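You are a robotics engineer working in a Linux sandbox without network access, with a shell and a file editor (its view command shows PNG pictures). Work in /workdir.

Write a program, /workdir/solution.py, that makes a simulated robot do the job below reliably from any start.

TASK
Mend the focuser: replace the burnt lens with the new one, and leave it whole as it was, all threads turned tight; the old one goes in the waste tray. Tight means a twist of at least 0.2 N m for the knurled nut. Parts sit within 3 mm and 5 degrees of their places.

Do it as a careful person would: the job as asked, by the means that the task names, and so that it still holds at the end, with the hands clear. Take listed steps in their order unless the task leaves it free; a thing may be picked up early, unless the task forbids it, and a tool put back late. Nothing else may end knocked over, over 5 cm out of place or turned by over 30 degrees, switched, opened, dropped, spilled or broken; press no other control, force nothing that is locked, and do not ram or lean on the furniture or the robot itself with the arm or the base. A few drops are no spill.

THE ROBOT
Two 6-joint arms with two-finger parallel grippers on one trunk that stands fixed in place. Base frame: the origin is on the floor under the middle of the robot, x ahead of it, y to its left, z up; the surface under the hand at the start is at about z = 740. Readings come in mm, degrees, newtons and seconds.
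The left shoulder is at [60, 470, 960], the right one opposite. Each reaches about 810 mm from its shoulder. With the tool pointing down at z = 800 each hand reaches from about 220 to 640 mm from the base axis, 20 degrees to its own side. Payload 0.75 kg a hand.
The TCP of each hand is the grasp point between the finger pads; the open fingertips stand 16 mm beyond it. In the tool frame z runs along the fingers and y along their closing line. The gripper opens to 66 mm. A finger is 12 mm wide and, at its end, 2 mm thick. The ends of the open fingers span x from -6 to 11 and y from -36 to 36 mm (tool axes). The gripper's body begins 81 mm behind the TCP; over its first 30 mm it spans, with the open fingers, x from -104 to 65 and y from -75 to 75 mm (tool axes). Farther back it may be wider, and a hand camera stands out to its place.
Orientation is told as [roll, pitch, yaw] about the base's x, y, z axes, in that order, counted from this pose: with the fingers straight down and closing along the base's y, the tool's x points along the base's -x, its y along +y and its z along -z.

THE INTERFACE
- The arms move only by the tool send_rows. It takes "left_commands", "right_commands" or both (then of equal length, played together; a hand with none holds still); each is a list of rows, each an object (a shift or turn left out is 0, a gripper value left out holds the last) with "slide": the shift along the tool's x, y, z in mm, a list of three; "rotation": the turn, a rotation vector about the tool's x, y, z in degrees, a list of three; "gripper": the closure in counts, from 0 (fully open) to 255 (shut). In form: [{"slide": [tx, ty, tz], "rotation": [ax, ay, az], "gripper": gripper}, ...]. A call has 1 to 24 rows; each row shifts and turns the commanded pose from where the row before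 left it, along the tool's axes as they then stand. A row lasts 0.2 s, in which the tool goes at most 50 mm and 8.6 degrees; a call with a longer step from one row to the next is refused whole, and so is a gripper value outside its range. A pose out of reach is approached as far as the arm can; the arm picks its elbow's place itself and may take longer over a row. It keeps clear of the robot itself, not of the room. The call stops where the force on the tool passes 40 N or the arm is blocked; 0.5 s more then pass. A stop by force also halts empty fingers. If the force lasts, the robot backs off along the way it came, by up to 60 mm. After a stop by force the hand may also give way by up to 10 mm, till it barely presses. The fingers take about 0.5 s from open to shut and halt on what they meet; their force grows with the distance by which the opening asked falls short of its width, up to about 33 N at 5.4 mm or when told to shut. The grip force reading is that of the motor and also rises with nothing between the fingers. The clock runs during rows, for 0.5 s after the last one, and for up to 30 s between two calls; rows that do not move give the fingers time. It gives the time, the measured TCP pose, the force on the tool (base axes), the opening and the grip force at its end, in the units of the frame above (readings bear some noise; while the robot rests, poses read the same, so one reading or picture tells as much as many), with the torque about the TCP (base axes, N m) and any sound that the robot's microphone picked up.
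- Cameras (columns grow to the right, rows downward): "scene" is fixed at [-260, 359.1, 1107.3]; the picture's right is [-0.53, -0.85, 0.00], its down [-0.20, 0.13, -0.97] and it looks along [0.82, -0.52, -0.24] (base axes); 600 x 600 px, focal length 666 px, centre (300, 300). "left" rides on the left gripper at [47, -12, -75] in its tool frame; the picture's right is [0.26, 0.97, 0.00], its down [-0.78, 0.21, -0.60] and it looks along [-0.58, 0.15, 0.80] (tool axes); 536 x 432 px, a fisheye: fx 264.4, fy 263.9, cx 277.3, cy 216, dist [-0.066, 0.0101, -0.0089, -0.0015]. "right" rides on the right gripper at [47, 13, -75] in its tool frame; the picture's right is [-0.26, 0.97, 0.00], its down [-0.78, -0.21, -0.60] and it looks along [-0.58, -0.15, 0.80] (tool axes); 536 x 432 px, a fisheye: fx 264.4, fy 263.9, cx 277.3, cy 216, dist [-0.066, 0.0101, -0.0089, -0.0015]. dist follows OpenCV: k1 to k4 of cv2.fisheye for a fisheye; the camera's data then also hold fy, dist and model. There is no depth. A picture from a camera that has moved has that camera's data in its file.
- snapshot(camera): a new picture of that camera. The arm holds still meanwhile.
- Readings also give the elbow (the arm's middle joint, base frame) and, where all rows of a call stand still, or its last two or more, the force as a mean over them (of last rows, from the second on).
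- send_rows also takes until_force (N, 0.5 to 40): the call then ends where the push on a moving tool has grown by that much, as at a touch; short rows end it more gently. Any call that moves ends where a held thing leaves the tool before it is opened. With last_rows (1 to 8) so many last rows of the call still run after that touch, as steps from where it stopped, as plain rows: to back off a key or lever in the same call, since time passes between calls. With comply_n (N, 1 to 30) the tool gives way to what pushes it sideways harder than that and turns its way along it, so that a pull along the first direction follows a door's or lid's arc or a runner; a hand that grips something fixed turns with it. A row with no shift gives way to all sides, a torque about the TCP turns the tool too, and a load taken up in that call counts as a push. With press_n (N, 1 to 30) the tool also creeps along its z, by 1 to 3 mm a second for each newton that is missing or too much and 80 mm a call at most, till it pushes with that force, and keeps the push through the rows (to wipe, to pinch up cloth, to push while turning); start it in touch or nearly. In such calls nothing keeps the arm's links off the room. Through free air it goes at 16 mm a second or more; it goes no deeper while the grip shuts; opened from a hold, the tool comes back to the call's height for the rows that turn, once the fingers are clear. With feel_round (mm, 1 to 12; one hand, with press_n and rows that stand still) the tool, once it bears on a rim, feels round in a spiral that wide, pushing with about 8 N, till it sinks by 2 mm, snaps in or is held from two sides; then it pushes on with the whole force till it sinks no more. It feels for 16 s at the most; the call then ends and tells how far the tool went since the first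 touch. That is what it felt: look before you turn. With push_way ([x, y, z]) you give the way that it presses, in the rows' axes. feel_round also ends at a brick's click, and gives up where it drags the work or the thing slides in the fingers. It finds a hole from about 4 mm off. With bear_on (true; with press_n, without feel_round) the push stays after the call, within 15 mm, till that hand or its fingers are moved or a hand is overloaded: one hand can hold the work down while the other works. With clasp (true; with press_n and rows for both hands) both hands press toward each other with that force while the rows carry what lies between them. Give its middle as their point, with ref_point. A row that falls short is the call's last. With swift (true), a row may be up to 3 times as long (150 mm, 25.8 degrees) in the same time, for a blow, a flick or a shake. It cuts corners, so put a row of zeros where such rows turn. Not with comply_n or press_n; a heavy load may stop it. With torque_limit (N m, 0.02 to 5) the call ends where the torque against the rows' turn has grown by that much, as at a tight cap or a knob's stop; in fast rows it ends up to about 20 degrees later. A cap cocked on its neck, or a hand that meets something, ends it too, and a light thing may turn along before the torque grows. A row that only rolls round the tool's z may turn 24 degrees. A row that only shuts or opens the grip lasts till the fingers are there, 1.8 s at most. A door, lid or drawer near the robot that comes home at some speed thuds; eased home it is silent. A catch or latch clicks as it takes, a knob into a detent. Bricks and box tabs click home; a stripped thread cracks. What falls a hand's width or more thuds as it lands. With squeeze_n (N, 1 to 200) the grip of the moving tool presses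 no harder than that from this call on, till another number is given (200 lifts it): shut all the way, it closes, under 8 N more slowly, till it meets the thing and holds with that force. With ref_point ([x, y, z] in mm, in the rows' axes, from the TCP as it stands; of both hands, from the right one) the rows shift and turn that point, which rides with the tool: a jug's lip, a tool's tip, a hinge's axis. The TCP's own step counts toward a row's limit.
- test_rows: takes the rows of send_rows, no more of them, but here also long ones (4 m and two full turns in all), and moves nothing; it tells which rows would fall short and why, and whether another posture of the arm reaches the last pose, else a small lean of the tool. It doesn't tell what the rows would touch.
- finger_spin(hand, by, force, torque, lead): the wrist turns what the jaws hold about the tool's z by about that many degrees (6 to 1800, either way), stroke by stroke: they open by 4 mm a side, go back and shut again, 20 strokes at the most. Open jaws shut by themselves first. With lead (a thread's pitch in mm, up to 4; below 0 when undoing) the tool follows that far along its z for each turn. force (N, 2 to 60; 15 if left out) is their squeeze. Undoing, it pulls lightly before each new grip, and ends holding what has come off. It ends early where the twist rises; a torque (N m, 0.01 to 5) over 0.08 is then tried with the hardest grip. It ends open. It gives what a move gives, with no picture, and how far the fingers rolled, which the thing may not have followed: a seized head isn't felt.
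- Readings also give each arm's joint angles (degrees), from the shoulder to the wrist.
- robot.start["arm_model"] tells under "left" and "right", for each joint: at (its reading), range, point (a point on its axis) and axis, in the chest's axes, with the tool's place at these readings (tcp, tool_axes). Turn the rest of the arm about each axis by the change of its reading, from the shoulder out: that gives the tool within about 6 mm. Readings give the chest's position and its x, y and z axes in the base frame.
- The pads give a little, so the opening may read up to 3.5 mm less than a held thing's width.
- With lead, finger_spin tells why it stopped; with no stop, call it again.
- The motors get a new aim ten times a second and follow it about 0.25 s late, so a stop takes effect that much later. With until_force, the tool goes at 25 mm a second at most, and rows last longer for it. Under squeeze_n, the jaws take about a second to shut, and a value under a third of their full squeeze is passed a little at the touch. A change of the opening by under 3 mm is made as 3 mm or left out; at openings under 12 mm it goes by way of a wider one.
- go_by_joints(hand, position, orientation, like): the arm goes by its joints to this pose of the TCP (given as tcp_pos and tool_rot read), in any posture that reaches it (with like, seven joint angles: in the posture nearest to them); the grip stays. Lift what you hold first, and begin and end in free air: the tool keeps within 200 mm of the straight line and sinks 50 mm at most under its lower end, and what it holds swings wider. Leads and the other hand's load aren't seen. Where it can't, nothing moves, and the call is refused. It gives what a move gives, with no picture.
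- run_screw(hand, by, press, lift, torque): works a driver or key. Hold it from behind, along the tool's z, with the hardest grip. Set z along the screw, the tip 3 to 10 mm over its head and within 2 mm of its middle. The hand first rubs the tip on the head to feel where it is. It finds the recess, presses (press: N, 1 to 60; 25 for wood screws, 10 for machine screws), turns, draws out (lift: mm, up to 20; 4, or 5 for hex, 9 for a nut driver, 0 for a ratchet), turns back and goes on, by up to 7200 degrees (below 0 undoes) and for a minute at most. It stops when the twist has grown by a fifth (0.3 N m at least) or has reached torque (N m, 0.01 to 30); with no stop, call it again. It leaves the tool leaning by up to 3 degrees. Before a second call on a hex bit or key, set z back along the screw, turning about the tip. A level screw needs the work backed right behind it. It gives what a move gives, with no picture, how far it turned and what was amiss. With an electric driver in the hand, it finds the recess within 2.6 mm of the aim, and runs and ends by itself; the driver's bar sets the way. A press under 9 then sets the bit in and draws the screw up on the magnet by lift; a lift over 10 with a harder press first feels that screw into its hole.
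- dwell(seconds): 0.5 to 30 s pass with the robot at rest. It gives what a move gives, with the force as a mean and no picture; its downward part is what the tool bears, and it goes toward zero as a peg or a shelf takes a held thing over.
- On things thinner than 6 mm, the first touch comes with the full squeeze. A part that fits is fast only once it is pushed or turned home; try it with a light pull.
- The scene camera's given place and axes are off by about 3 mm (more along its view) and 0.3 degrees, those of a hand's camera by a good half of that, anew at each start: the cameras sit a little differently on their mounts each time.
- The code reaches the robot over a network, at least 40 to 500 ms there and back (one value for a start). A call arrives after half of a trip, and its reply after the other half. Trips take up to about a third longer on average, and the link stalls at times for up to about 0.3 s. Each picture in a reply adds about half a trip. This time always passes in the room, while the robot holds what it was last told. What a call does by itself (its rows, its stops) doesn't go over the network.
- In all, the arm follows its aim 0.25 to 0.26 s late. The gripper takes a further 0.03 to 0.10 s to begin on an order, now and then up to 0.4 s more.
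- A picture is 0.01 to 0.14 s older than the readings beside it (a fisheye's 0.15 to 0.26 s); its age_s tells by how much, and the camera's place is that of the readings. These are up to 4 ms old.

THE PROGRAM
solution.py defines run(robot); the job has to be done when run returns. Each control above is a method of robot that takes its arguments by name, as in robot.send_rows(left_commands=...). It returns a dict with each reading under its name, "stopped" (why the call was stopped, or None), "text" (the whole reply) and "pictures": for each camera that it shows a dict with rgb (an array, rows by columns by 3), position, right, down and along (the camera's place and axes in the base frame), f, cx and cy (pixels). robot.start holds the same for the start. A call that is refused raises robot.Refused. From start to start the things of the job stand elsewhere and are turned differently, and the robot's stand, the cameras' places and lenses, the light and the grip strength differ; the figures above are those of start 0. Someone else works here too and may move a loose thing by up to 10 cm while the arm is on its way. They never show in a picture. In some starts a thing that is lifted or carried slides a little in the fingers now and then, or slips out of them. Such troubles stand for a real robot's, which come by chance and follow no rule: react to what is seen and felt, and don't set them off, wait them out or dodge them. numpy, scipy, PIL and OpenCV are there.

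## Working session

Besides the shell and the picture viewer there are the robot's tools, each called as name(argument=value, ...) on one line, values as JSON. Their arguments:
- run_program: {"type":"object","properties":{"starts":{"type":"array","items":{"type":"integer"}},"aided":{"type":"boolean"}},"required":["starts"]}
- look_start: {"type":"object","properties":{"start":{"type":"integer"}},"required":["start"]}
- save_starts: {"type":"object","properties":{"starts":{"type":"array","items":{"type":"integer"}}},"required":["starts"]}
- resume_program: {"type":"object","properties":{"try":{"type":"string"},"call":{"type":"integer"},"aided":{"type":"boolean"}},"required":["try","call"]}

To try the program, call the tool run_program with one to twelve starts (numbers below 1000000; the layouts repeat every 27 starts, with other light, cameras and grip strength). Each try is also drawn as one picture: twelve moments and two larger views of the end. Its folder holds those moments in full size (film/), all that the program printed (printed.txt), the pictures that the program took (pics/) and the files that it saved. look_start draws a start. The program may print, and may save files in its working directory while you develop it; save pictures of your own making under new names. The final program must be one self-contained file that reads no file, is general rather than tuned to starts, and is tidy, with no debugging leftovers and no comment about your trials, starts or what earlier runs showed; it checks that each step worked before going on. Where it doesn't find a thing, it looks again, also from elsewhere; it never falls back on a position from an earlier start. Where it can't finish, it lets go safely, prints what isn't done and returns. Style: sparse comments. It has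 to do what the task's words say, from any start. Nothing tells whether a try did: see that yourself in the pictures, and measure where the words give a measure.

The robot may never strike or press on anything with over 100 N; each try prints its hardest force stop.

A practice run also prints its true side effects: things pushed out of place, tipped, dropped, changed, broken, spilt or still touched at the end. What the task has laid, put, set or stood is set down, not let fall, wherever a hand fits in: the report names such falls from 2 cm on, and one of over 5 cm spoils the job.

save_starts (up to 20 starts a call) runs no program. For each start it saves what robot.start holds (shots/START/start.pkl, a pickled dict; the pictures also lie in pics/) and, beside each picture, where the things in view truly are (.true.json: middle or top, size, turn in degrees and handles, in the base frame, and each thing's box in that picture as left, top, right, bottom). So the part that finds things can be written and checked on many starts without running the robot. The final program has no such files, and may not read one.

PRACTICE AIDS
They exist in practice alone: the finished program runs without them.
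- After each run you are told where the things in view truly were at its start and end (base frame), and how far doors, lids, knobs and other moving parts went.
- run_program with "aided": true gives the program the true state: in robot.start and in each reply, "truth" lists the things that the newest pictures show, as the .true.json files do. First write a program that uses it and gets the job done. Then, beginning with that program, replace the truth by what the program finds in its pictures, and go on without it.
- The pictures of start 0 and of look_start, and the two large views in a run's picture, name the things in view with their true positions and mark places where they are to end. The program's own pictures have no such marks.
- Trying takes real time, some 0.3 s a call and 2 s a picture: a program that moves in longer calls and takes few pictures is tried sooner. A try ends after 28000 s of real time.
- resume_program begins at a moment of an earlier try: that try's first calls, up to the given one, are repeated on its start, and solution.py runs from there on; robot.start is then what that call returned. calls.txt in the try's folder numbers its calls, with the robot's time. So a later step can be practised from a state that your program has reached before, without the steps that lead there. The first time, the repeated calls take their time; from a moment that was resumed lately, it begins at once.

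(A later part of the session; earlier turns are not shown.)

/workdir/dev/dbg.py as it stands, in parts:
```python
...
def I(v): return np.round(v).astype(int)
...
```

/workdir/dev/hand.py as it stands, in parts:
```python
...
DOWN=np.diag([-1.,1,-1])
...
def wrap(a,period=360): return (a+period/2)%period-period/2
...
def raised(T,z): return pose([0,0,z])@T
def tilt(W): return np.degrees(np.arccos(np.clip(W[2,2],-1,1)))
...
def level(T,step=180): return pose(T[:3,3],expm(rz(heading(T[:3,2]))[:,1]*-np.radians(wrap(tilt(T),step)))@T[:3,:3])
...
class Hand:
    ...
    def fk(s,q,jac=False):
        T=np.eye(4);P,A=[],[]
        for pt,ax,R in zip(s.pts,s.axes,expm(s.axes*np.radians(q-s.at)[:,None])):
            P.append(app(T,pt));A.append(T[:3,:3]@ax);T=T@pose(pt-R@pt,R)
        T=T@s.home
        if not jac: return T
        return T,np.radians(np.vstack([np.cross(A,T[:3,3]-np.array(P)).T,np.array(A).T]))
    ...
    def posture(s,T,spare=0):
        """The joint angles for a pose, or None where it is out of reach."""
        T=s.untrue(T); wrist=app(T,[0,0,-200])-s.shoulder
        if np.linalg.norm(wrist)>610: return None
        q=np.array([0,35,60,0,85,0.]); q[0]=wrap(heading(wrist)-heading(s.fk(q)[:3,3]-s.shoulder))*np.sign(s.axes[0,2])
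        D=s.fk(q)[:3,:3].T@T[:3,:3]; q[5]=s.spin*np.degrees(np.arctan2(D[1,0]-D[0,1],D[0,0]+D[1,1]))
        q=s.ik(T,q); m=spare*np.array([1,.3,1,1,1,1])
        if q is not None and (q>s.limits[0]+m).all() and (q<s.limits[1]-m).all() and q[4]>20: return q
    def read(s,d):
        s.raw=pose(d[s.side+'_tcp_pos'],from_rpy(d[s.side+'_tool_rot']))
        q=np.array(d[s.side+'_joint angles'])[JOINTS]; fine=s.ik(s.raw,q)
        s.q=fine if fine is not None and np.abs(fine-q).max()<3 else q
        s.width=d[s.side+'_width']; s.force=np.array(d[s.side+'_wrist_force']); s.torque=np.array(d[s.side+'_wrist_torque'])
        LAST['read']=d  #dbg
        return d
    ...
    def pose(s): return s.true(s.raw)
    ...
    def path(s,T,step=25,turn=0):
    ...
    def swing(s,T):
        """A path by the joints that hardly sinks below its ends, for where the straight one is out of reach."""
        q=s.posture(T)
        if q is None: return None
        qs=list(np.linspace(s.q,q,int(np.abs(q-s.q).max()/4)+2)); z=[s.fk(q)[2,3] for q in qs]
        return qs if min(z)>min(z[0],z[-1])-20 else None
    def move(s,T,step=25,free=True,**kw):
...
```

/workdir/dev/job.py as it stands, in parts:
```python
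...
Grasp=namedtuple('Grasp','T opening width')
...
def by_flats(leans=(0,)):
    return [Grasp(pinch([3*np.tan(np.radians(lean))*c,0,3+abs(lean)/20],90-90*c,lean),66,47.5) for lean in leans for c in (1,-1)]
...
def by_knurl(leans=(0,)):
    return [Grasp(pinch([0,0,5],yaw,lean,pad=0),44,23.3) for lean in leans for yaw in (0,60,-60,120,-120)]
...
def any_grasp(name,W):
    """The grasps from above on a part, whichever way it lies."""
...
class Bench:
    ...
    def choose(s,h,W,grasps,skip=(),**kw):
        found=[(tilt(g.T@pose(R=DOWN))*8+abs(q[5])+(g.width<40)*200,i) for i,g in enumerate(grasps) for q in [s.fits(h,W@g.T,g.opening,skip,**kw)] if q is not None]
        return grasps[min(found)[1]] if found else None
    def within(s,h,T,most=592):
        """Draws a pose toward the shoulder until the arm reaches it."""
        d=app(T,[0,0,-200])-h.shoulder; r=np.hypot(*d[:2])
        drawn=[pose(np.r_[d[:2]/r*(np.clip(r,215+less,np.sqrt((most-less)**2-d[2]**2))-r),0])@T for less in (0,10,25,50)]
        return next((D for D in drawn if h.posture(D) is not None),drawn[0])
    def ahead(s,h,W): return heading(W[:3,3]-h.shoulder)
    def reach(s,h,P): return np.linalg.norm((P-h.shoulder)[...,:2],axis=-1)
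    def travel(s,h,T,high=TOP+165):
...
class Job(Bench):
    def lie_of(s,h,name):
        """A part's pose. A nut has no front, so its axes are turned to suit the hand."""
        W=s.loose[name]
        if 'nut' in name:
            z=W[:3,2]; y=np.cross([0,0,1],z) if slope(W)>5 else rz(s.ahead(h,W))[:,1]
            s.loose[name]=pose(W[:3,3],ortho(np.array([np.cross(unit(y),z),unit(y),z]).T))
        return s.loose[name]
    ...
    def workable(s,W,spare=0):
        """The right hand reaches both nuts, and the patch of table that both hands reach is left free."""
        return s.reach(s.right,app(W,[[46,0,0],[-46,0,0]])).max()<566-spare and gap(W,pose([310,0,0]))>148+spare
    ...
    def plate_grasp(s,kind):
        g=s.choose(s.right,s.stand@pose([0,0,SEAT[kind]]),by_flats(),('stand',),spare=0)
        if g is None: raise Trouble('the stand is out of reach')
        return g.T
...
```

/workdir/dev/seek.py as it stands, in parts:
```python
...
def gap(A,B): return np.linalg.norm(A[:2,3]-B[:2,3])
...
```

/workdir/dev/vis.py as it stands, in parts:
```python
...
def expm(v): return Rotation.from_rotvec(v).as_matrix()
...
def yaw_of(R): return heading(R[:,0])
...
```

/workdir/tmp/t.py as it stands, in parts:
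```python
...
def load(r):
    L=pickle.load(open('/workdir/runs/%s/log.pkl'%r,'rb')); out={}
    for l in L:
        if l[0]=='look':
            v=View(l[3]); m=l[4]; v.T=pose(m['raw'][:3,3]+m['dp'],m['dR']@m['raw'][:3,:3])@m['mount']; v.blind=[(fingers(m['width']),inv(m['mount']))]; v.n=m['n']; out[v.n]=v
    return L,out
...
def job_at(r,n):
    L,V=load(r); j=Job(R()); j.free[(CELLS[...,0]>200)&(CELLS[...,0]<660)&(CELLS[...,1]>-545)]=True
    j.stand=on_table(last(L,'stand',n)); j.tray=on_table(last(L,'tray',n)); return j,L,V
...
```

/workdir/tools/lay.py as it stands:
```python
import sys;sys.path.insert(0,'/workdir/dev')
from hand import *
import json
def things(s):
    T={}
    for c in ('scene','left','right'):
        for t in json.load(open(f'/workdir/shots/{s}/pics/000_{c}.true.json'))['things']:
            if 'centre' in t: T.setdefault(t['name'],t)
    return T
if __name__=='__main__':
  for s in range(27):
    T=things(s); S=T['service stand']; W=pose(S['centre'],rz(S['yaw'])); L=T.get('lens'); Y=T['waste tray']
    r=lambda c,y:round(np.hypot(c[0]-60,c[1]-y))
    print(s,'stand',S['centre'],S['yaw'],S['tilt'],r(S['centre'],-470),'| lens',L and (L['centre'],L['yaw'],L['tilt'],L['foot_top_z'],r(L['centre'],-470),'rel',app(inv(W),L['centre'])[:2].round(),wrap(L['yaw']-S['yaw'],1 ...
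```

```bash
cd /workdir; cat dev/seek.py dev/models.py dev/dbg.py; python3 tools/lay.py
```

```text
from hand import *
from itertools import product
OPPONENT=np.array([[.33,1.,.5],[.33,-1,.5],[.33,0,-1]])
CELL=5.
CELLS=np.stack(np.meshgrid(np.arange(150,820,CELL),np.arange(-680,560,CELL),indexing='ij'),-1)

def locate(v,solids,W,sig,span=0,others=(),top=1,hidden=(),name=''):
    """Fits a thing in a view, beginning at the pose W. Gives its pose and the share of its edges found."""
    C=inv(v.T); T0=C@W; others=[(S,C@P) for S,P in others]; blind=v.blind+[(S,C@P) for S,P in hidden]
    starts=shift_search(v,solids,T0,others,blind,span,top) if span else [T0]
    if span: starts=[pose(T[:3,3],T0[:3,:3]) if sig[3]<.03 else T for T in starts]
    T,score,e=max((fit(v,solids,T,others,blind,(T0,sig),(10,6,4,3,2.5) if span>15 else (6,4,3,2.5)) for T in starts),key=lambda r:r[1])
    log_fit(v,name,v.T@T,score,e); W1=v.T@T; note('    see',name,round(score,2),W1[:3,3],round(yaw_of(W1),1),'tilt',np.degrees(W1[:2,2]),'moved',W1[:3,3]-W[:3,3])  #dbg
    return v.T@T,score

class Sight:
    """A view in opponent colours, balanced on the table, with what hides the table left out."""
    def __init__(s,v,hidden=()):
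        s.v=v; s.C=inv(v.T)
        uv=np.stack(np.meshgrid(np.arange(1.5,v.w,4),np.arange(1.5,v.h,4)),-1)
        d=v.rays(uv.reshape(-1,2)); size=uv.shape[:2]
        hit=cast(v.blind+[(S,s.C@P) for S,P in hidden],d)[2]>=0
        clear=cv2.erode((v.inside(uv,0)&~hit.reshape(size)).astype(np.uint8),np.ones((3,3)))
        d=d@v.T[:3,:3].T; P=v.T[:3,3]+d*((TOP-v.T[2,3])/np.minimum(d[:,2],-.01))[:,None]
        colours=v.sample(uv).reshape(-1,3)
        table=(clear.ravel()>0)&(P[:,0]>230)&(P[:,0]<650)&(np.abs(P[:,1])<450)&(np.ptp(colours,axis=1)<.25*colours.max(1))
        s.gain=TABLE/np.median(colours[table],axis=0) if table.sum()>100 else np.ones(3)
        img=(cv2.GaussianBlur(v.img,(0,0),1.2)*s.gain)@OPPONENT
        s.img=np.dstack([img,cv2.resize(clear,(v.w,v.h),interpolation=cv2.INTER_NEAREST)]).astype(np.float32)
    def at(s,P):
        uv=s.v.project(app(s.C,P)); I=s.v.sample(uv,s.img); I[...,3]*=s.v.inside(uv)
        return I
    def bare(s,P):
        """Which of the points are in sight, and which of those look like the table."""
        I=s.at(P); off=I[...,:3]-TABLE@OPPONENT; seen=I[...,3]>.9
        return seen,seen&(np.hypot(off[...,1],off[...,2])<11)&(off[...,0]>-62)&(off[...,0]<36)
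    def pattern(s,solids,W,n=26):
        """Points on a thing and on the table round it, with the colours they should have."""
        P=app(W,np.vstack([so.P for so in solids])); eye=s.v.T[:3,3]; mid=(P.min(0)+P.max(0))/2
        ahead=unit(mid-eye); a=unit(np.cross(ahead,W[:3,0]+.01)); b=np.cross(ahead,a)
        Q=(P-eye)@np.array([a,b]).T/((P-eye)@ahead)[:,None]; pad=.14*np.ptp(Q,axis=0).max()
        g=np.meshgrid(*np.linspace(Q.min(0)-pad,Q.max(0)+pad,n).T)
        d=unit(ahead+g[0][...,None]*a+g[1][...,None]*b).reshape(-1,3)
        depth,col,who=cast([(solids,pose(-eye)@W)],d)
        keep=cv2.dilate((who>=0).reshape(n,n).astype(np.uint8),np.ones((5,5))).ravel()>0
        depth=np.where(who<0,(TOP-eye[2])/np.minimum(d[:,2],-.05),depth)
        return (eye+d*depth[:,None])[keep],(col@OPPONENT)[keep]
    def likeness(s,solids,W,shifts=np.zeros((1,3))):
        """Correlation of a thing's colours with the picture, and the share of it in sight."""
        P,col=s.pattern(solids,W); I=s.at(P+shifts[:,None]); w=I[...,3:]; n=w.sum(1,keepdims=True)+1e-6
        a=I[...,:3]-(I[...,:3]*w).sum(1,keepdims=True)/n; b=col-(col*w).sum(1,keepdims=True)/n
        aa,ab,bb=[(w*x*y).sum((1,2)) for x,y in ((a,a),(a,b),(b,b))]
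        return ab/np.sqrt((np.maximum(aa,.25*bb)+1)*(bb+1)),n.ravel()/len(P)
    def search(s,solids,places,turns=range(0,180,15),lie=np.eye(4),core=None,least=.55,count=3):
        """The likeliest poses of a thing that lies on the table at one of the places."""
        places=ring(places,TOP); found=[]
        if core is not None:
            seen,bare=s.bare((places+[0,0,core])[:,None]); places=places[(seen&~bare).ravel()]
        tiles=np.floor(places[:,:2]/90)@[1,100]
        for tile in np.unique(tiles):
            P=places[tiles==tile]; mid=P.mean(0)
            for turn in turns:
                like,share=s.likeness(solids,pose(mid,rz(turn))@lie,P-mid); like=like*np.minimum(share/least,1); i=like.argmax()
                found.append((like[i],pose(P[i],rz(turn))@lie))
        best=[]
        for like,W in sorted(found,key=lambda f:-f[0]):
            if len(best)<count and all(gap(W,B)>25 or abs(wrap(yaw_of(W)-yaw_of(B),180))>25 for _,B in best): best.append((like,W))
        return best
def coloured(name,I):
    """Which of the opponent colours belong to a part. A dark plate is told by its glass."""
    light,red,yellow=np.moveaxis(I[...,:3],-1,0)
    if name=='red': return (red>45)&(yellow<.8*red)
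    if name=='white': return (light>214)&(np.abs(yellow)<25)|(red>50)&(yellow>.8*red)
    return (yellow>(20 if name=='burnt' else 40))&(red<.8*yellow)
def stray(v,name,things,P):
    """For each point, 1 where a view shows the part's colour unexplained, -1 where it shows another, else 0."""
    sight=Sight(v); uv=np.stack(np.meshgrid(np.arange(.5,v.w,2),np.arange(.5,v.h,2)),-1); size=uv.shape[:2]
    depth,col,_=cast([(S,sight.C@W) for S,W in things],v.rays(uv.reshape(-1,2)))
    known=cv2.dilate(coloured(name,col@OPPONENT).reshape(size).astype(np.uint8),np.ones((5,5)))
    Q=app(sight.C,P); i,j=np.clip(v.project(Q)//2,0,np.array(size[::-1])-1).astype(int).T; I=sight.at(P.reshape(len(P)//100,100,3)).reshape(-1,4)
    open_view=(I[:,3]>.9)&(np.linalg.norm(Q,axis=1)<depth.reshape(size)[j,i]+3)
    return open_view*np.where(coloured(name,I),1-known[j,i].astype(int),-1)
def postures(name,mid):
    """Ways in which a part may lie with its middle at a point."""
    if 'nut' in name: lies=[np.eye(3),ry(180)]+[rz(yaw)@ry(tip) for tip in (45,90) for yaw in range(0,360,45)]
    else:
        leans=[(0,0),(25,0),(-25,0),(0,15),(0,-15),(60,0),(-60,0),(0,35),(0,-35)]
        lies=[rz(yaw)@ry(tip)@expm([np.radians(roll+side),0,0]) for yaw in range(0,180,12) for roll,tip in leans for side in (0,180)]
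    return [pose(mid,R)@pose([0,0,-8]) for R in lies]
def gap(A,B): return np.linalg.norm(A[:2,3]-B[:2,3])
def area(x0,x1,y0,y1,step=6): return np.array(list(product(np.arange(x0,x1,step),np.arange(y0,y1,step))),float)
from vis import *
MR=ortho(np.array([[-.256,-.7757,-.5769],[.9667,-.2055,-.1526],[0,-.5968,.8024]]))
def mount(s):
    if s=='right': return pose([47.2,12.6,-76],MR)
    return pose([47.2,-12.6,-76],np.diag([1,-1,1])@MR@np.diag([-1,1,1]))
DARK=(50,50,50)
def fingers(w):
    out=[]
    for sg in (-1,1):
        f=lambda q:np.array([[x,sg*(w/2+y)] for x,y in q])
        tip=ring(f([(7.75,0),(-1.76,0),(-1.76,3),(7.75,3)]),15.85)
        mid=ring(f([(15.34,3.5),(-14.5,3.5),(-14.5,17.4),(15.34,17.4)]),-20)
        out.append(Solid(mid,tip,DARK,DARK))
        out.append(Solid(ring(f([(28,7.5),(-33,7.5),(-33,30),(28,30)]),-72),mid,DARK,DARK))
        out.append(prism(f([(28,6),(10,6),(10,28),(28,28)]),-72,-33,DARK,DARK))
    return out
def finger_edges(w):
    A0,A,B,C,D=np.array([[7.75,0,15.85],[7.75,3,15.85],[-1.76,0,15.85],[-21.63,5.46,-40],[15.34,17.37,-20]])
    P,T=[],[]
    for sg in (-1,1):
        for a,b,us in ((A0,B,np.linspace(.2,.8,8)),(B,C,np.linspace(.04,.9,20)),(D,A,np.linspace(.35,.94,14))):
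            P.append((a+(b-a)*us[:,None]+[0,w/2,0])*[1,sg,1]); T.append(np.tile((b-a)*[sg,1,sg],(len(us),1)))
    return np.vstack(P),unit(np.vstack(T))
def fit_mount(view,side,w,M):
    P,T=finger_edges(w); M0=mount(side)
    for reach in (14,8,4,3):
        uv=view.project(app(inv(M),P)); n=unit(view.project(app(inv(M),P+.1*T))-uv)[:,::-1]*[-1,1]
        off,q=find_edges(view,dict(uv=uv,n=n,a=np.full((len(P),3),40.),b=np.full((len(P),3),170.)),reach)
        target=(uv*n).sum(1)+off
        res=lambda d:(view.project(app(inv(M),P-d))*n).sum(1)-target
        for it in range(4):
            r=res(np.zeros(3)); J=np.array([(res(d*.01)-r)/.01 for d in np.eye(3)]).T
            wt=q/(1+(r/(reach/(2+2*it)))**2)**2
            M=pose(-np.linalg.solve((J.T*wt)@J+np.eye(3)*.05,(J.T*wt)@r+.05*(M[:3,3]-M0[:3,3])))@M
    return M,float(np.mean((q>0)&(np.abs(res(np.zeros(3)))<.6)))

COL=dict(base=((100,103,115),(70,73,85)),ped=((200,200,205),(150,150,155)),blue=((70,120,210),(90,115,180)),green=((40,150,90),(40,95,65)),burnt=((65,65,78),(40,40,48)),lens=((65,65,78),(40,40,48)),red=((200,50,45),(125,40,40)),white=((238,236,238),(165,167,175)),gold=((235,195,105),(190,160,85)),copper=((220,130,80),(220,135,90)),tray=((225,125,55),(200,100,40)),steel=((235,235,235),(200,200,200)))
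def disc(r,x,y,z,col,n=12,**kw): return prism(circle(r,x,y,n),z-.05,z+.02,col,col,rims=(z==0,z>0),upright=False,**kw)
OUT=outline(13,20,24.1)
def nut_model(x=0,z=0,hole=True):
    S=[prism(circle(12.3,x),z+5,z+14,*COL['gold'],rims=(1,1))]
    if hole: S.append(disc(3.9,x,0,z+14,(90,75,50)))
    return S
GLASS=dict(green=(70,70,20),burnt=(125,85,45),lens=(215,175,60),red=(170,200,215))
def plate_model(kind,z=0,weight=1,details=True):
    th=18 if kind=='green' else 12
    S=[prism(OUT,z,z+th,*COL[kind],weight=weight)]
    if not details: return S
    if kind=='lens': S+=[disc(4.4,x,0,z+th+4,(15,15,18),weight=weight) for x in (-46,46)]
    if kind=='white': S.append(Solid(ring(circle(11.3),z+12),ring(circle(3.4),z+31),*COL['copper'],weight=weight*.5))
    else: S.append(disc(15.6,0,0,z+th+4,GLASS[kind],24,weight=weight*.3))
    return S
SEAT=dict(blue=18,green=34,burnt=56,lens=56,red=72,white=88)
POST=113.5
def stand_model(stack,nuts):
    S=[prism(box(85,60),0,13,*COL['base'],step=5,weight=.15)]
    for x in (-1,1):
        for y in (-1,1): S.append(prism(circle(3.8,x*72.1,y*47.1,12),13,14.3,*COL['steel'],upright=False,weight=3))
    for kind in stack: S+=plate_model(kind,SEAT[kind],kind==stack[-1],kind==stack[-1])
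    for x in (-1,1):
        if x in nuts: S+=nut_model(46*x,100+nuts[x],False)
        else: S.append(prism(circle(3.9,46*x,0,12),SEAT[stack[-1]]+12,POST,*COL['steel'],weight=0))
    return S

def hull_points(side,w):
    P=[(x,sg*(w/2+y),z) for z,xs,ys in ((15.8,(-2,8),(0,3)),(0,(-8,11),(1,9)),(-20,(-15,16),(3,18)),(-40,(-27,0,28),(5,25)),(-68,(-20,20),(7,27))) for x in xs for y in ys for sg in (-1,1)]
    P+=[(x,y,-68) for x in (-19,0,19) for y in np.linspace(-76,76,11)]
    P+=[(x,y*(1 if side=='right' else -1),z) for x,z in ((35,-76),(52,-64),(66,-74)) for y in (2,23)]
    P+=[(x,y,z) for x,z in ((-35,-82),(-65,-108),(-97,-96),(-106,-116)) for y in (-23,0,23)]
    P+=[(x,y,z) for x in (-35,35) for y in (-35,35) for z in (-150,-190,-230)]
    return np.array(P,float)
def block(T,hx,hy,r,top): return inv(T),np.array([hx,hy]),r,top
def clearance(P,blocks):
    least=np.inf
    for C,half,r,top in blocks:
        Q=app(C,P); d=np.abs(Q[:,:2])-half
        side=np.linalg.norm(np.maximum(d,0),axis=1)+np.minimum(d.max(1),0)-r
        least=min(least,np.maximum(side,Q[:,2]-top).min())
    return least
def middle(W): return app(W,[0,0,7])
def part_blocks(name,W):
    F=pose(middle(W)-[0,0,7],rz(yaw_of(W))); top=16+np.abs(W[2,:2])@[59,24]
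    if 'nut' in name: return [block(F,0,0,13,14+6*np.hypot(*W[2,:2]))]
    return [block(F,46,0,13,top),block(F,18,0,25,top),block(F,0,0,11,31 if name=='white' else 16)]
def stack_blocks(W,top='white',nuts=(-1,1)):
    posts=[block(W@pose([46*x,0,0]),0,0,13 if x in nuts else 4,114) for x in (-1,1)]
    return posts+part_blocks(top,W@pose([0,0,SEAT[top]]))
def part_model(name):
    if 'nut' in name: return nut_model()+[prism(circle(7.8),0,5,(150,120,60),COL['gold'][1]),disc(3.9,0,0,0,(90,75,50))]
    holes=[disc(4.4,x,0,0,(15,15,18),weight=.5) for x in (-46,46)]
    return plate_model(name)+holes+([disc(15.6,0,0,0,GLASS[name],24,weight=.5)] if name in GLASS else [])
def lowest(name,W): return app(W,np.vstack([so.P for so in part_model(name)]))[:,2].min()
FLIP=pose(R=np.diag([1.,-1,-1]))
def other_side(name): return pose([0,0,19 if 'nut' in name else 12])@FLIP
def tray_model(): return [prism(box(95,60),0,30,*COL['tray'],step=5)]
def tray_blocks(W): return [block(W@pose([x,y,0]),hx,hy,3,30) for x,y,hx,hy in ((92,0,0,57),(-92,0,0,57),(0,57,92,0),(0,-57,92,0))]
import pickle,numpy as np,os,time
np.set_printoptions(precision=2,suppress=True,linewidth=200)
LOG=[]; LAST={}
def extra(d):
    return [l for l in d['text'].split('\n') if not l.startswith(('left_','right_','chest','clock','stops so')) and 'allow' not in l]
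def log_rows(h,d,rows,kw):
    LOG.append(('rows',h.side,{k:v for k,v in d.items() if k!='pictures'},kw,rows)); LAST['d']=d
    if extra(d): note('   !',[e[:110] for e in extra(d)])
def log_look(h,v,pic,tag):
    v.n=len([l for l in LOG if l[0]=='look']); v.tag=tag
    LOG.append(('look',h.side,tag,pic,dict(raw=h.raw,dp=h.dp,dR=h.dR,mount=h.mount,width=h.width,n=v.n,truth=LAST.get('d',{}).get('truth'))))
def log_fit(v,name,W,score,e):
    LOG.append(('fit',getattr(v,'n',-1),name,W,score,e))
def ncalls(): return LAST.get('base',0)+len([l for l in LOG if l[0] in('rows','look','call')])
def truth(name): return [(t['centre'],t['yaw'],t['tilt']) for t in LAST.get('d',{}).get('truth',[]) if name in t['name'] and 'centre' in t]
def save(job,name):
    hs=[job.right,job.left]; r=job.robot; job.robot=None
    for h in hs: h.robot=None
    pickle.dump((job,ncalls()),open('ck_'+name+'.pkl','wb')); print('SAVED',name,'call',ncalls(),'clock',LAST.get('d',{}).get('clock'))
    job.robot=r
    for h in hs: h.robot=r
def load(run,name,robot):
    job,LAST['base']=pickle.load(open('/workdir/runs/%s/ck_%s.pkl'%(run,name),'rb'))
    job.robot=job.right.robot=job.left.robot=robot
    return job
def dump(): pickle.dump(LOG,open('log.pkl','wb'))
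VERBOSE=True
NOTES=open('notes.txt','w') if os.path.basename(os.getcwd())!='workdir' else None
def note(*a,quiet=False):
    a=('%d/%d'%(ncalls(),len([l for l in LOG if l[0]=='look'])),)+a
    if NOTES: print(*a,file=NOTES,flush=True)
    else: print(*a)

def I(v): return np.round(v).astype(int)
def rel():
    T={t['name']:t for t in LAST.get('d',{}).get('truth',[]) if 'centre' in t}
    if 'service stand' not in T or 'lens' not in T: return ''
    S,L=T['service stand'],T['lens']; a=np.radians(S['yaw']); c=np.array(S['centre'])
    if 'nozzle plate' in T: c=c-(np.array(T['nozzle plate']['centre'])-c)*57/46.5
    d=(np.array(L['centre'])-c)[:2]@np.array([[np.cos(a),-np.sin(a)],[np.sin(a),np.cos(a)]])
    return '[S %d,%d y%d t%d L %d,%d z%d y%d t%d]'%(*c[:2],S['yaw'],S['tilt'],*d.round(),L['centre'][2]-748,(L['yaw']-S['yaw']+90)%180-90,L['tilt'])
def truth_of(name):
    return truth('knurled nut' if 'nut' in name else dict(burnt='burnt lens',red='cover glass',white='nozzle plate').get(name,'lens')) if name!='lens' else [(t['centre'],t['yaw'],t['tilt']) for t in LAST.get('d',{}).get('truth',[]) if t['name']=='lens' and 'centre' in t]
0 stand [530.0, -252.0, 805.0] -89.0 5 518 | lens ([492.0, -330.0, 752.0], -43.0, 10, [740.0, 764.0], 454, 'rel', array([ 77., -39.]), 46.0) | tray [397.0, 6.0] 107.0 583 573
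1 stand [525.0, -254.0, 807.0] -55.0 8 513 | lens ([585.0, -302.0, 748.0], -68.0, 0, [740.0, 756.0], 551, 'rel', array([74., 22.]), -13.0) | tray [410.0, -64.0] -178.0 536 638
2 stand [457.0, -66.0, 797.0] -54.0 0 566 | lens ([644.0, -437.0, 748.0], -85.0, 0, [740.0, 756.0], 585, 'rel', array([410., -67.]), -31.0) | tray [560.0, 180.0] -90.0 820 578
3 stand [493.0, -136.0, 804.0] -16.0 8 547 | lens ([515.0, -236.0, 748.0], -59.0, 0, [740.0, 756.0], 512, 'rel', array([ 49., -90.]), -43.0) | tray [572.0, 118.0] -39.0 780 621
4 stand [468.0, -157.0, 797.0] -120.0 0 514 | lens ([438.0, -326.0, 748.0], -88.0, 0, [740.0, 756.0], 404, 'rel', array([161.,  59.]), 32.0) | tray [510.0, 180.0] -90.0 791 535
5 stand [545.0, -122.0, 801.0] -77.0 3 597 | lens ([519.0, -185.0, 756.0], -114.0, 8, [739.0, 772.0], 540, 'rel', array([ 56., -40.]), -37.0) | tray [560.0, 330.0] -90.0 943 519
6 stand [529.0, -147.0, 797.0] -133.0 0 569 | lens ([514.0, -348.0, 748.0], -88.0, 0, [740.0, 756.0], 470, 'rel', array([157., 126.]), 45.0) | tray [510.0, 180.0] -90.0 791 535
7 stand [484.0, -212.0, 797.0] -39.0 0 496 | lens ([623.0, -283.0, 748.0], -72.0, 0, [740.0, 756.0], 593, 'rel', array([153.,  32.]), -33.0) | tray [510.0, 180.0] -90.0 791 535
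8 stand [465.0, 53.0, 797.0] -66.0 0 661 | lens ([649.0, -141.0, 748.0], -68.0, 0, [740.0, 756.0], 675, 'rel', array([252.,  89.]), -2.0) | tray [510.0, 280.0] -90.0 875 488
9 stand [465.0, -44.0, 797.0] -138.0 0 588 | lens ([383.0, -102.0, 751.0], -96.0, 5, [739.0, 763.0], 490, 'rel', array([100., -12.]), 42.0) | tray [501.0, 202.0] -20.0 804 516
10 stand [486.0, -269.0, 797.0] -153.0 0 471 | lens ([376.0, -443.0, 748.0], 44.0, 0, [740.0, 756.0], 317, 'rel', array([177., 105.]), 17.0) | tray [510.0, 130.0] -90.0 750 564
11 stand [496.0, -114.0, 797.0] -27.0 0 563 | lens ([686.0, -358.0, 748.0], -69.0, 0, [740.0, 756.0], 636, 'rel', array([ 280., -131.]), -42.0) | tray [560.0, 180.0] -90.0 820 578
12 stand [377.0, -162.0, 797.0] -27.0 0 442 | lens ([597.0, -252.0, 748.0], -70.0, 0, [740.0, 756.0], 580, 'rel', array([237.,  20.]), -43.0) | tray [564.0, 84.0] 154.0 749 635
13 stand [505.0, -114.0, 797.0] -111.0 0 570 | lens ([391.0, -155.0, 748.0], -79.0, 0, [740.0, 756.0], 457, 'rel', array([ 79., -92.]), 32.0) | tray [455.0, 162.0] -80.0 745 501
14 stand [490.0, -66.0, 797.0] -96.0 0 590 | lens ([536.0, -308.0, 748.0], -106.0, 0, [740.0, 756.0], 503, 'rel', array([236.,  71.]), -10.0) | tray [610.0, 230.0] -90.0 890 600
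15 stand [496.0, -287.0, 797.0] -86.0 0 473 | lens ([566.0, -350.0, 751.0], -75.0, 6, [739.0, 764.0], 520, 'rel', array([68., 65.]), 11.0) | tray [569.0, 13.0] -95.0 702 684
16 stand [427.0, -105.0, 797.0] -12.0 0 518 | lens ([522.0, -95.0, 749.0], -58.0, 3, [739.0, 759.0], 595, 'rel', array([91., 30.]), -46.0) | tray [521.0, 115.0] 125.0 745 582
17 stand [517.0, -183.0, 797.0] -23.0 0 540 | lens ([607.0, -190.0, 750.0], -68.0, 5, [739.0, 761.0], 614, 'rel', array([86., 29.]), -45.0) | tray [510.0, 180.0] -90.0 791 535
18 stand [413.0, 18.0, 797.0] -45.0 0 602 | lens ([606.0, -375.0, 748.0], -87.0, 0, [740.0, 756.0], 554, 'rel', array([ 414., -141.]), -42.0) | tray [510.0, 280.0] -90.0 875 488
19 stand [461.0, -69.0, 797.0] -69.0 0 567 | lens ([673.0, -340.0, 748.0], -69.0, 0, [740.0, 756.0], 627, 'rel', array([329., 101.]), 0.0) | tray [510.0, 180.0] -90.0 791 535
20 stand [403.0, -197.0, 797.0] -30.0 0 438 | lens ([606.0, -332.0, 748.0], -74.0, 0, [740.0, 756.0], 563, 'rel', array([243., -15.]), -44.0) | tray [510.0, 180.0] -90.0 791 535
21 stand [535.0, -231.0, 800.0] -74.0 3 532 | lens ([495.0, -298.0, 754.0], -104.0, 6, [740.0, 769.0], 468, 'rel', array([ 53., -57.]), -30.0) | tray [505.0, -17.0] 167.0 635 660
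22 stand [450.0, -100.0, 797.0] -90.0 0 538 | lens ([512.0, -298.0, 748.0], -62.0, 0, [740.0, 756.0], 484, 'rel', array([198.,  62.]), 28.0) | tray [510.0, 280.0] -90.0 875 488
23 stand [463.0, -232.0, 797.0] -74.0 0 468 | lens ([584.0, -411.0, 748.0], -86.0, 0, [740.0, 756.0], 527, 'rel', array([205.,  67.]), -12.0) | tray [510.0, 180.0] -90.0 791 535
24 stand [350.0, 11.0, 797.0] -41.0 0 562 | lens ([624.0, -334.0, 748.0], -70.0, 0, [740.0, 756.0], 580, 'rel', array([433., -81.]), -29.0) | tray [510.0, 230.0] -90.0 832 510
25 stand [408.0, -119.0, 799.0] -63.0 3 494 | lens ([470.0, -163.0, 753.0], -74.0, 6, [739.0, 767.0], 512, 'rel', array([67., 35.]), -11.0) | tray [458.0, 160.0] -59.0 745 504
26 stand [373.0, -84.0, 797.0] -15.0 0 497 | lens ([499.0, -144.0, 748.0], -56.0, 0, [740.0, 756.0], 547, 'rel', array([137., -25.]), -41.0) | tray [492.0, 181.0] 40.0 781 520
```

```bash
cd /workdir/tmp; cat > t4.py <<'EOF'
exec(open('t2.py').read().split("if __name__")[0])
j,L,V=job_at('052_start25',66); h=j.right
m=[l[4] for l in L if l[0]=='look' and l[4]['n']==65][0]; h.dp,h.dR,h.mount=m['dp'],m['dR'],m['mount']
rows=[l for l in L if l[0] in('rows','look')]
for i in range(503,511):
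    l=rows[i]
    print(i,l[0],(l[2]['right_tcp_pos'],l[2]['right_joint angles']) if l[0]=='rows' else '')
h.read(rows[507][2]); print(h.pose,h.q,h.limits)
fits=[l for l in L if l[0]=='fit' and l[2]=='lens']; W=level(fits[-1][3]); print(W[:3,3],yaw_of(W),fits[-1][1])
j.stack=['blue','green']; j.nuts={}
for W in (W,W@pose(R=rz(180))):
  for g in by_flats():
    G=W@g.T; T=raised(G,65); print('grasp',h.posture(G), h.posture(T))
    H=j.within(h,raised(T,TOP+165-T[2,3])); t=wrap(yaw_of(H[:3,:3]@h.pose[:3,:3].T))
    print(H[:3,3],h.posture(H),t,[h.path(H,40,x) is not None for x in (t,t-360*np.sign(t))],h.swing(H) is not None)
EOF
python3 t4.py
```

```text
503 look 
504 rows ([402.7, -135.3, 878.6], [45.5, 30.8, 0.0, 80.5, -3.0, 70.2, -78.2])
505 look 
506 rows ([402.7, -135.5, 878.2], [45.5, 30.8, 0.0, 80.6, -3.0, 70.2, -78.2])
507 rows ([403.1, -136.0, 906.1], [45.4, 28.8, 0.0, 78.4, -3.0, 74.2, -78.6])
508 rows ([403.1, -136.2, 906.7], [45.4, 28.8, 0.0, 78.3, -3.0, 74.3, -78.6])
509 rows ([403.3, -136.1, 907.2], [45.4, 28.7, 0.0, 78.3, -3.0, 74.3, -78.6])
510 rows ([403.5, -135.9, 907.8], [45.4, 28.7, 0.0, 78.2, -3.0, 74.3, -78.6])
[[   0.51   -0.86    0.01  403.1 ]
 [  -0.86   -0.51    0.   -136.  ]
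 [   0.     -0.01   -1.    906.75]
 [   0.      0.      0.      1.  ]] [ 45.45  28.85  78.34  -3.06  74.19 -78.51] [[-171.  -100.    20.  -171.  -101.  -171. ]
 [ 171.    68.5  168.   171.   122.   171. ]]
[ 551.34 -218.2   740.27] 38.7857065307086 26
grasp [ 28.35  56.26  57.2   -3.48  67.41 -13.52] [ 28.35  50.46  55.48  -3.33  74.92 -13.99]
[ 553.68 -216.33  905.  ] [ 28.35  46.43  47.41  -3.22  87.   -14.69] -81.57915017781957 [True, False] True
grasp [ 28.24  54.88  59.99  -3.49  65.91 166.46] [ 28.24  48.98  58.34  -3.33  73.45 165.98]
[ 549.   -220.08  905.  ] [ 28.24  44.63  50.75  -3.2   85.37 165.29] 98.42084982218074 [False, True] True
grasp [ 28.24  54.88  59.99  -3.49  65.91 166.46] [ 28.24  48.98  58.34  -3.33  73.45 165.98]
[ 549.   -220.08  905.  ] [ 28.24  44.63  50.75  -3.2   85.37 165.29] 98.42084982218074 [False, True] True
grasp [ 28.35  56.26  57.2   -3.48  67.41 -13.52] [ 28.35  50.46  55.48  -3.33  74.92 -13.99]
[ 553.68 -216.33  905.  ] [ 28.35  46.43  47.41  -3.22  87.   -14.69] -81.57915017781959 [True, False] True
```

```bash
cd /workdir; grep -n "lens\|seek\|trace" runs/052_start25/notes.txt | tail -30 | cut -c1-200
```

```text
125:148/20     see lens 0.84 [ 468.38 -209.18  741.7 ] 110.3 tilt [-0.17  0.34] moved [-1.62  0.82  1.7 ]
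126:148/20     see lens 0.84 [ 468.19 -208.87  742.9 ] 110.5 tilt [-0.34  0.61] moved [-0.19  0.32  1.2 ]
127:148/20     see lens 0.29 [ 465.75 -215.79  739.71] 132.2 tilt [ 0.01 -0.05] moved [ 0.75 -5.79 -0.29]
128:148/20     see lens 0.28 [ 465.02 -214.78  739.59] 131.7 tilt [ 0.06 -0.03] moved [-0.73  1.02 -0.13]
129:148/20     see lens 0.13 [ 465.76 -206.86  739.78] 160.1 tilt [-0.02  0.03] moved [ 0.76  3.14 -0.22]
130:148/20     see lens 0.14 [ 466.05 -206.3   739.78] 158.8 tilt [-0.05  0.02] moved [ 0.29  0.56 -0.  ]
131:148/20 seek lens 1.65 (array([ 468.19, -208.87,  742.9 ]), 110, 1)
161:186/23     see lens 0.77 [ 508.05 -189.26  740.09] 2.9 tilt [0.64 0.1 ] moved [-1.95  0.74  0.09]
162:186/23     see lens 0.77 [ 507.98 -189.29  740.43] 3.1 tilt [1.27 0.17] moved [-0.07 -0.03  0.34]
163:186/23     see lens 0.15 [ 515.6  -192.03  740.27] 25.2 tilt [0.04 0.04] moved [ 5.6  -2.03  0.27]
164:186/23     see lens 0.19 [ 515.47 -191.04  740.28] 18.3 tilt [0.08 0.09] moved [-0.14  1.    0.01]
165:186/23     see lens 0.28 [ 498.58 -184.35  739.33] 161.7 tilt [ 0.09 -0.09] moved [-11.42   5.65  -0.67]
166:186/23     see lens 0.26 [ 497.08 -184.88  739.33] 162.8 tilt [-0.   -0.14] moved [-1.5  -0.53  0.  ]
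167:186/23 seek lens 1.63 (array([ 507.98, -189.29,  740.43]), 3, 1)
199:226/26     see lens 0.81 [ 538.26 -227.68  738.16] 14.7 tilt [-0.5  0.5] moved [-1.74 -2.68 -1.84]
200:226/26     see lens 0.82 [ 538.49 -227.86  737.26] 14.7 tilt [-1.    0.88] moved [ 0.23 -0.18 -0.9 ]
201:226/26     see lens 0.17 [ 547.12 -232.18  740.19] 170.9 tilt [0.07 0.34] moved [12.12 -7.18  0.19]
202:226/26     see lens 0.18 [ 549.52 -229.41  740.27] 177.5 tilt [0.07 0.44] moved [2.4  2.77 0.07]
203:226/26     see lens 0.15 [ 535.2  -221.59  739.68] 38.1 tilt [-0.08  0.  ] moved [ 0.2   3.41 -0.32]
204:226/26     see lens 0.15 [ 535.85 -221.96  739.42] 35.2 tilt [-0.21  0.16] moved [ 0.65 -0.38 -0.27]
205:226/26 seek lens 1.73 (array([ 538.49, -227.86,  737.26]), 15, 1)
211:235/30     see lens 0.37 [ 543.87 -248.65  740.27] 166.4 tilt [-0.09 -0.12] moved [ 8.87 -3.65  0.27]
212:235/30     see lens 0.37 [ 544.3  -248.33  740.05] 166.9 tilt [-0.32 -0.17] moved [ 0.42  0.31 -0.22]
213:235/30     see lens 0.86 [ 543.44 -228.01  739.31] 15.0 tilt [0.13 0.06] moved [ 3.44  1.99 -0.69]
214:235/30     see lens 0.86 [ 543.7  -228.11  738.8 ] 15.0 tilt [0.09 0.05] moved [ 0.26 -0.1  -0.51]
215:235/30     see lens 0.14 [ 536.56 -232.79  740.07] 171.7 tilt [ 0.05 -0.05] moved [-3.44 -7.79  0.07]
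216:235/30     see lens 0.16 [ 536.11 -230.3   740.07] 178.8 tilt [ 0.19 -0.03] moved [-0.44  2.49 -0.  ]
217:235/30     see lens 0.18 [ 548.74 -219.44  740.15] 39.8 tilt [ 0.04 -0.01] moved [8.74 5.56 0.15]
218:235/30     see lens 0.18 [ 551.34 -218.2   740.27] 38.8 tilt [0.05 0.05] moved [2.6  1.24 0.12]
219:235/30 seek lens 1.73 (array([ 543.7 , -228.11,  738.8 ]), 15, 0)
```

```bash
cd /workdir/tmp; sed -i 's/W=level(fits\[-1\]\[3\])/W=level([f for f in fits if f[4]>.7][-1][3])/' t4.py; python3 t4.py | tail -9
```

```text
[ 543.7  -228.11  738.8 ] 15.025865870081548 26
grasp [27.69 53.82 62.45 -3.55 64.57  9.77] [27.69 47.78 60.94 -3.37 72.11  9.27]
[ 546.6  -227.33  905.  ] [27.69 43.06 53.63 -3.22 84.12  8.57] -105.33899083844675 [True, False] True
grasp [  27.83   52.59   64.96   -3.6    63.21 -170.  ] [  27.83   46.45   63.5    -3.4    70.8  -170.5 ]
[ 540.8  -228.89  905.  ] None 74.66100916155347 [False, False] False
grasp [  27.83   52.59   64.96   -3.6    63.21 -170.  ] [  27.83   46.45   63.5    -3.4    70.8  -170.5 ]
[ 540.8  -228.89  905.  ] None 74.66100916155347 [False, False] False
grasp [27.69 53.82 62.45 -3.55 64.57  9.77] [27.69 47.78 60.94 -3.37 72.11  9.27]
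[ 546.6  -227.33  905.  ] [27.69 43.06 53.63 -3.22 84.12  8.57] -105.33899083844675 [True, False] True
```

```bash
cd /workdir; mkdir -p old/v052; cp dev/*.py old/v052/; python3 - <<'EOF'
import re
def sub(path,a,b):
    s=open(path).read(); assert s.count(a)==1,(path,a,s.count(a)); open(path,'w').write(s.replace(a,b))
sub('dev/hand.py',"m=spare*np.array([1,.3,1,1,1,1])","m=spare*np.array([1,.3,1,1,1,0])+[0,0,0,0,0,max(spare,6)]")
sub('dev/job.py',"""        drawn=[pose(np.r_[d[:2]/r*(np.clip(r,215+less,np.sqrt((most-less)**2-d[2]**2))-r),0])@T for less in (0,10,25,50)]
""","""        drawn=[pose(np.r_[d[:2]/r*(np.clip(r,215+less,np.sqrt((most-less)**2-d[2]**2))-r),0])@T@pose(R=rz(turn)) for less in (0,10,25,50) for turn in (0,8,-8)]
""")
EOF
cat > tmp/t5.py <<'EOF'
import sys,time;sys.path[:0]=['/workdir/dev']
from job import *
class R: start=pickle.load(open('/workdir/shots/0/start.pkl','rb'))
def play(s,aims,still=1,**kw):
    s.q=np.array(aims[-1])-s.lag*0; s.raw=s.fk(s.q); s.command=s.raw; return dict(stopped=None)
Hand.play=play; Hand.ease=lambda s,lag,dq,soft=0:lag*0; Hand.learn=lambda s,w:None
j=Job(R()); h=j.right; rng=np.random.default_rng(int(sys.argv[1])); j.tray=pose([510,280,740]); j.stack=['blue','green']; j.nuts={}
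from collections import Counter; C=Counter(); t0=time.time()
while time.time()-t0<100:
    h.dR=expm(rng.normal(0,.03,3)); j.stand=pose([rng.uniform(330,540),rng.uniform(-290,-60),740],rz(rng.uniform(0,360)))
    if not j.workable(j.stand): continue
    j.loose={}; h.holds=None
    try: g=j.plate_grasp('lens'); h.q=h.posture(j.within(h,j.stand@pose([0,0,120])@g)); h.raw=h.fk(h.q)
    except Exception as e: C['plate '+str(e)[:30]]+=1; continue
    name=rng.choice(['lens','nut 1']); W=pose([rng.uniform(230,700),rng.uniform(-540,100),740],rz(rng.uniform(0,360)))
    if gap(W,j.stand)<130: continue
    j.loose[name]=W; W=j.lie_of(h,name)
    kind=rng.integers(3); grasps=([Grasp(g,66,47.5)],by_flats(),any_grasp(name,W))[kind] if name=='lens' else (by_knurl(),by_knurl(),any_grasp(name,W))[kind]
    k=j.choose(h,W,grasps,(name,),room=2,spare=0)
    if k is None: C['none']+=1; continue
    step='travel'
    try:
        j.travel(h,raised(W@k.T,65)); W=pose([*rng.normal(0,2,2),0])@W@pose(R=rz(rng.normal(0,1)))
        step='down'; h.move(raised(W@k.T,22)); h.move(W@k.T); h.holds,h.held=name,inv(h.pose)@W
        step='up'; h.move(raised(h.pose,30))
        step='back'; j.travel(h,j.stand@pose([0,0,138])@g)
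        C['ok']+=1
    except Trouble as e:
        C[step]+=1; print(step,name,kind,I(W[:3,3]),round(j.reach(h,W[:3,3])),I(h.q),h.posture(W@k.T),round(tilt(k.T@pose(R=DOWN))))
print(C)
EOF
cd tmp; python3 t5.py 1 > o1.txt & cd /workdir/tmp; python3 t5.py 2; wait; cat o1.txt
```

```text
down nut 1 2 [ 690 -290  740] 656 [16 68 31  0 66  1] None 15
down lens 2 [376  29 740] 591 [57 67 31  1 83 36] None 0
down nut 1 2 [487  91 740] 705 [53 67 38 -1 43  1] None 30
down lens 2 [ 663 -228  740] 650 [  25   68   31  -10   67 -117] None 17
down lens 2 [599 -70 740] 671 [ 30  66  38  24  55 113] None 29
down nut 1 0 [297  79 740] 598 [66 67 30  3 83 -1] None 0
down nut 1 2 [ 626 -279  740] 597 [19 68 30 -1 83  0] None 0
down lens 2 [ 695 -302  740] 656 [ 12  68  32  10  64 123] None 17
Counter({'ok': 802, 'none': 384, 'down': 8})
down lens 0 [ 647 -393  740] 592 [  7  67  30   1  83 -10] None 0
down nut 1 1 [498 -64 740] 598 [42 67 31  2 82  1] None 0
down lens 2 [ 634 -328  740] 591 [ 14  67  30   1  83 -22] None 0
down nut 1 2 [553  18 740] 694 [44 67 36  2 49 -4] None 30
down lens 1 [ 564 -152  740] 596 [33 67 31 -2 82 85] None 0
down lens 0 [483 -46 740] 599 [44 67 31  1 81 59] None 0
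down lens 2 [617   7 740] 734 [ 32  67  38  30  48 -53] None 38
Counter({'ok': 797, 'none': 404, 'down': 7})
```

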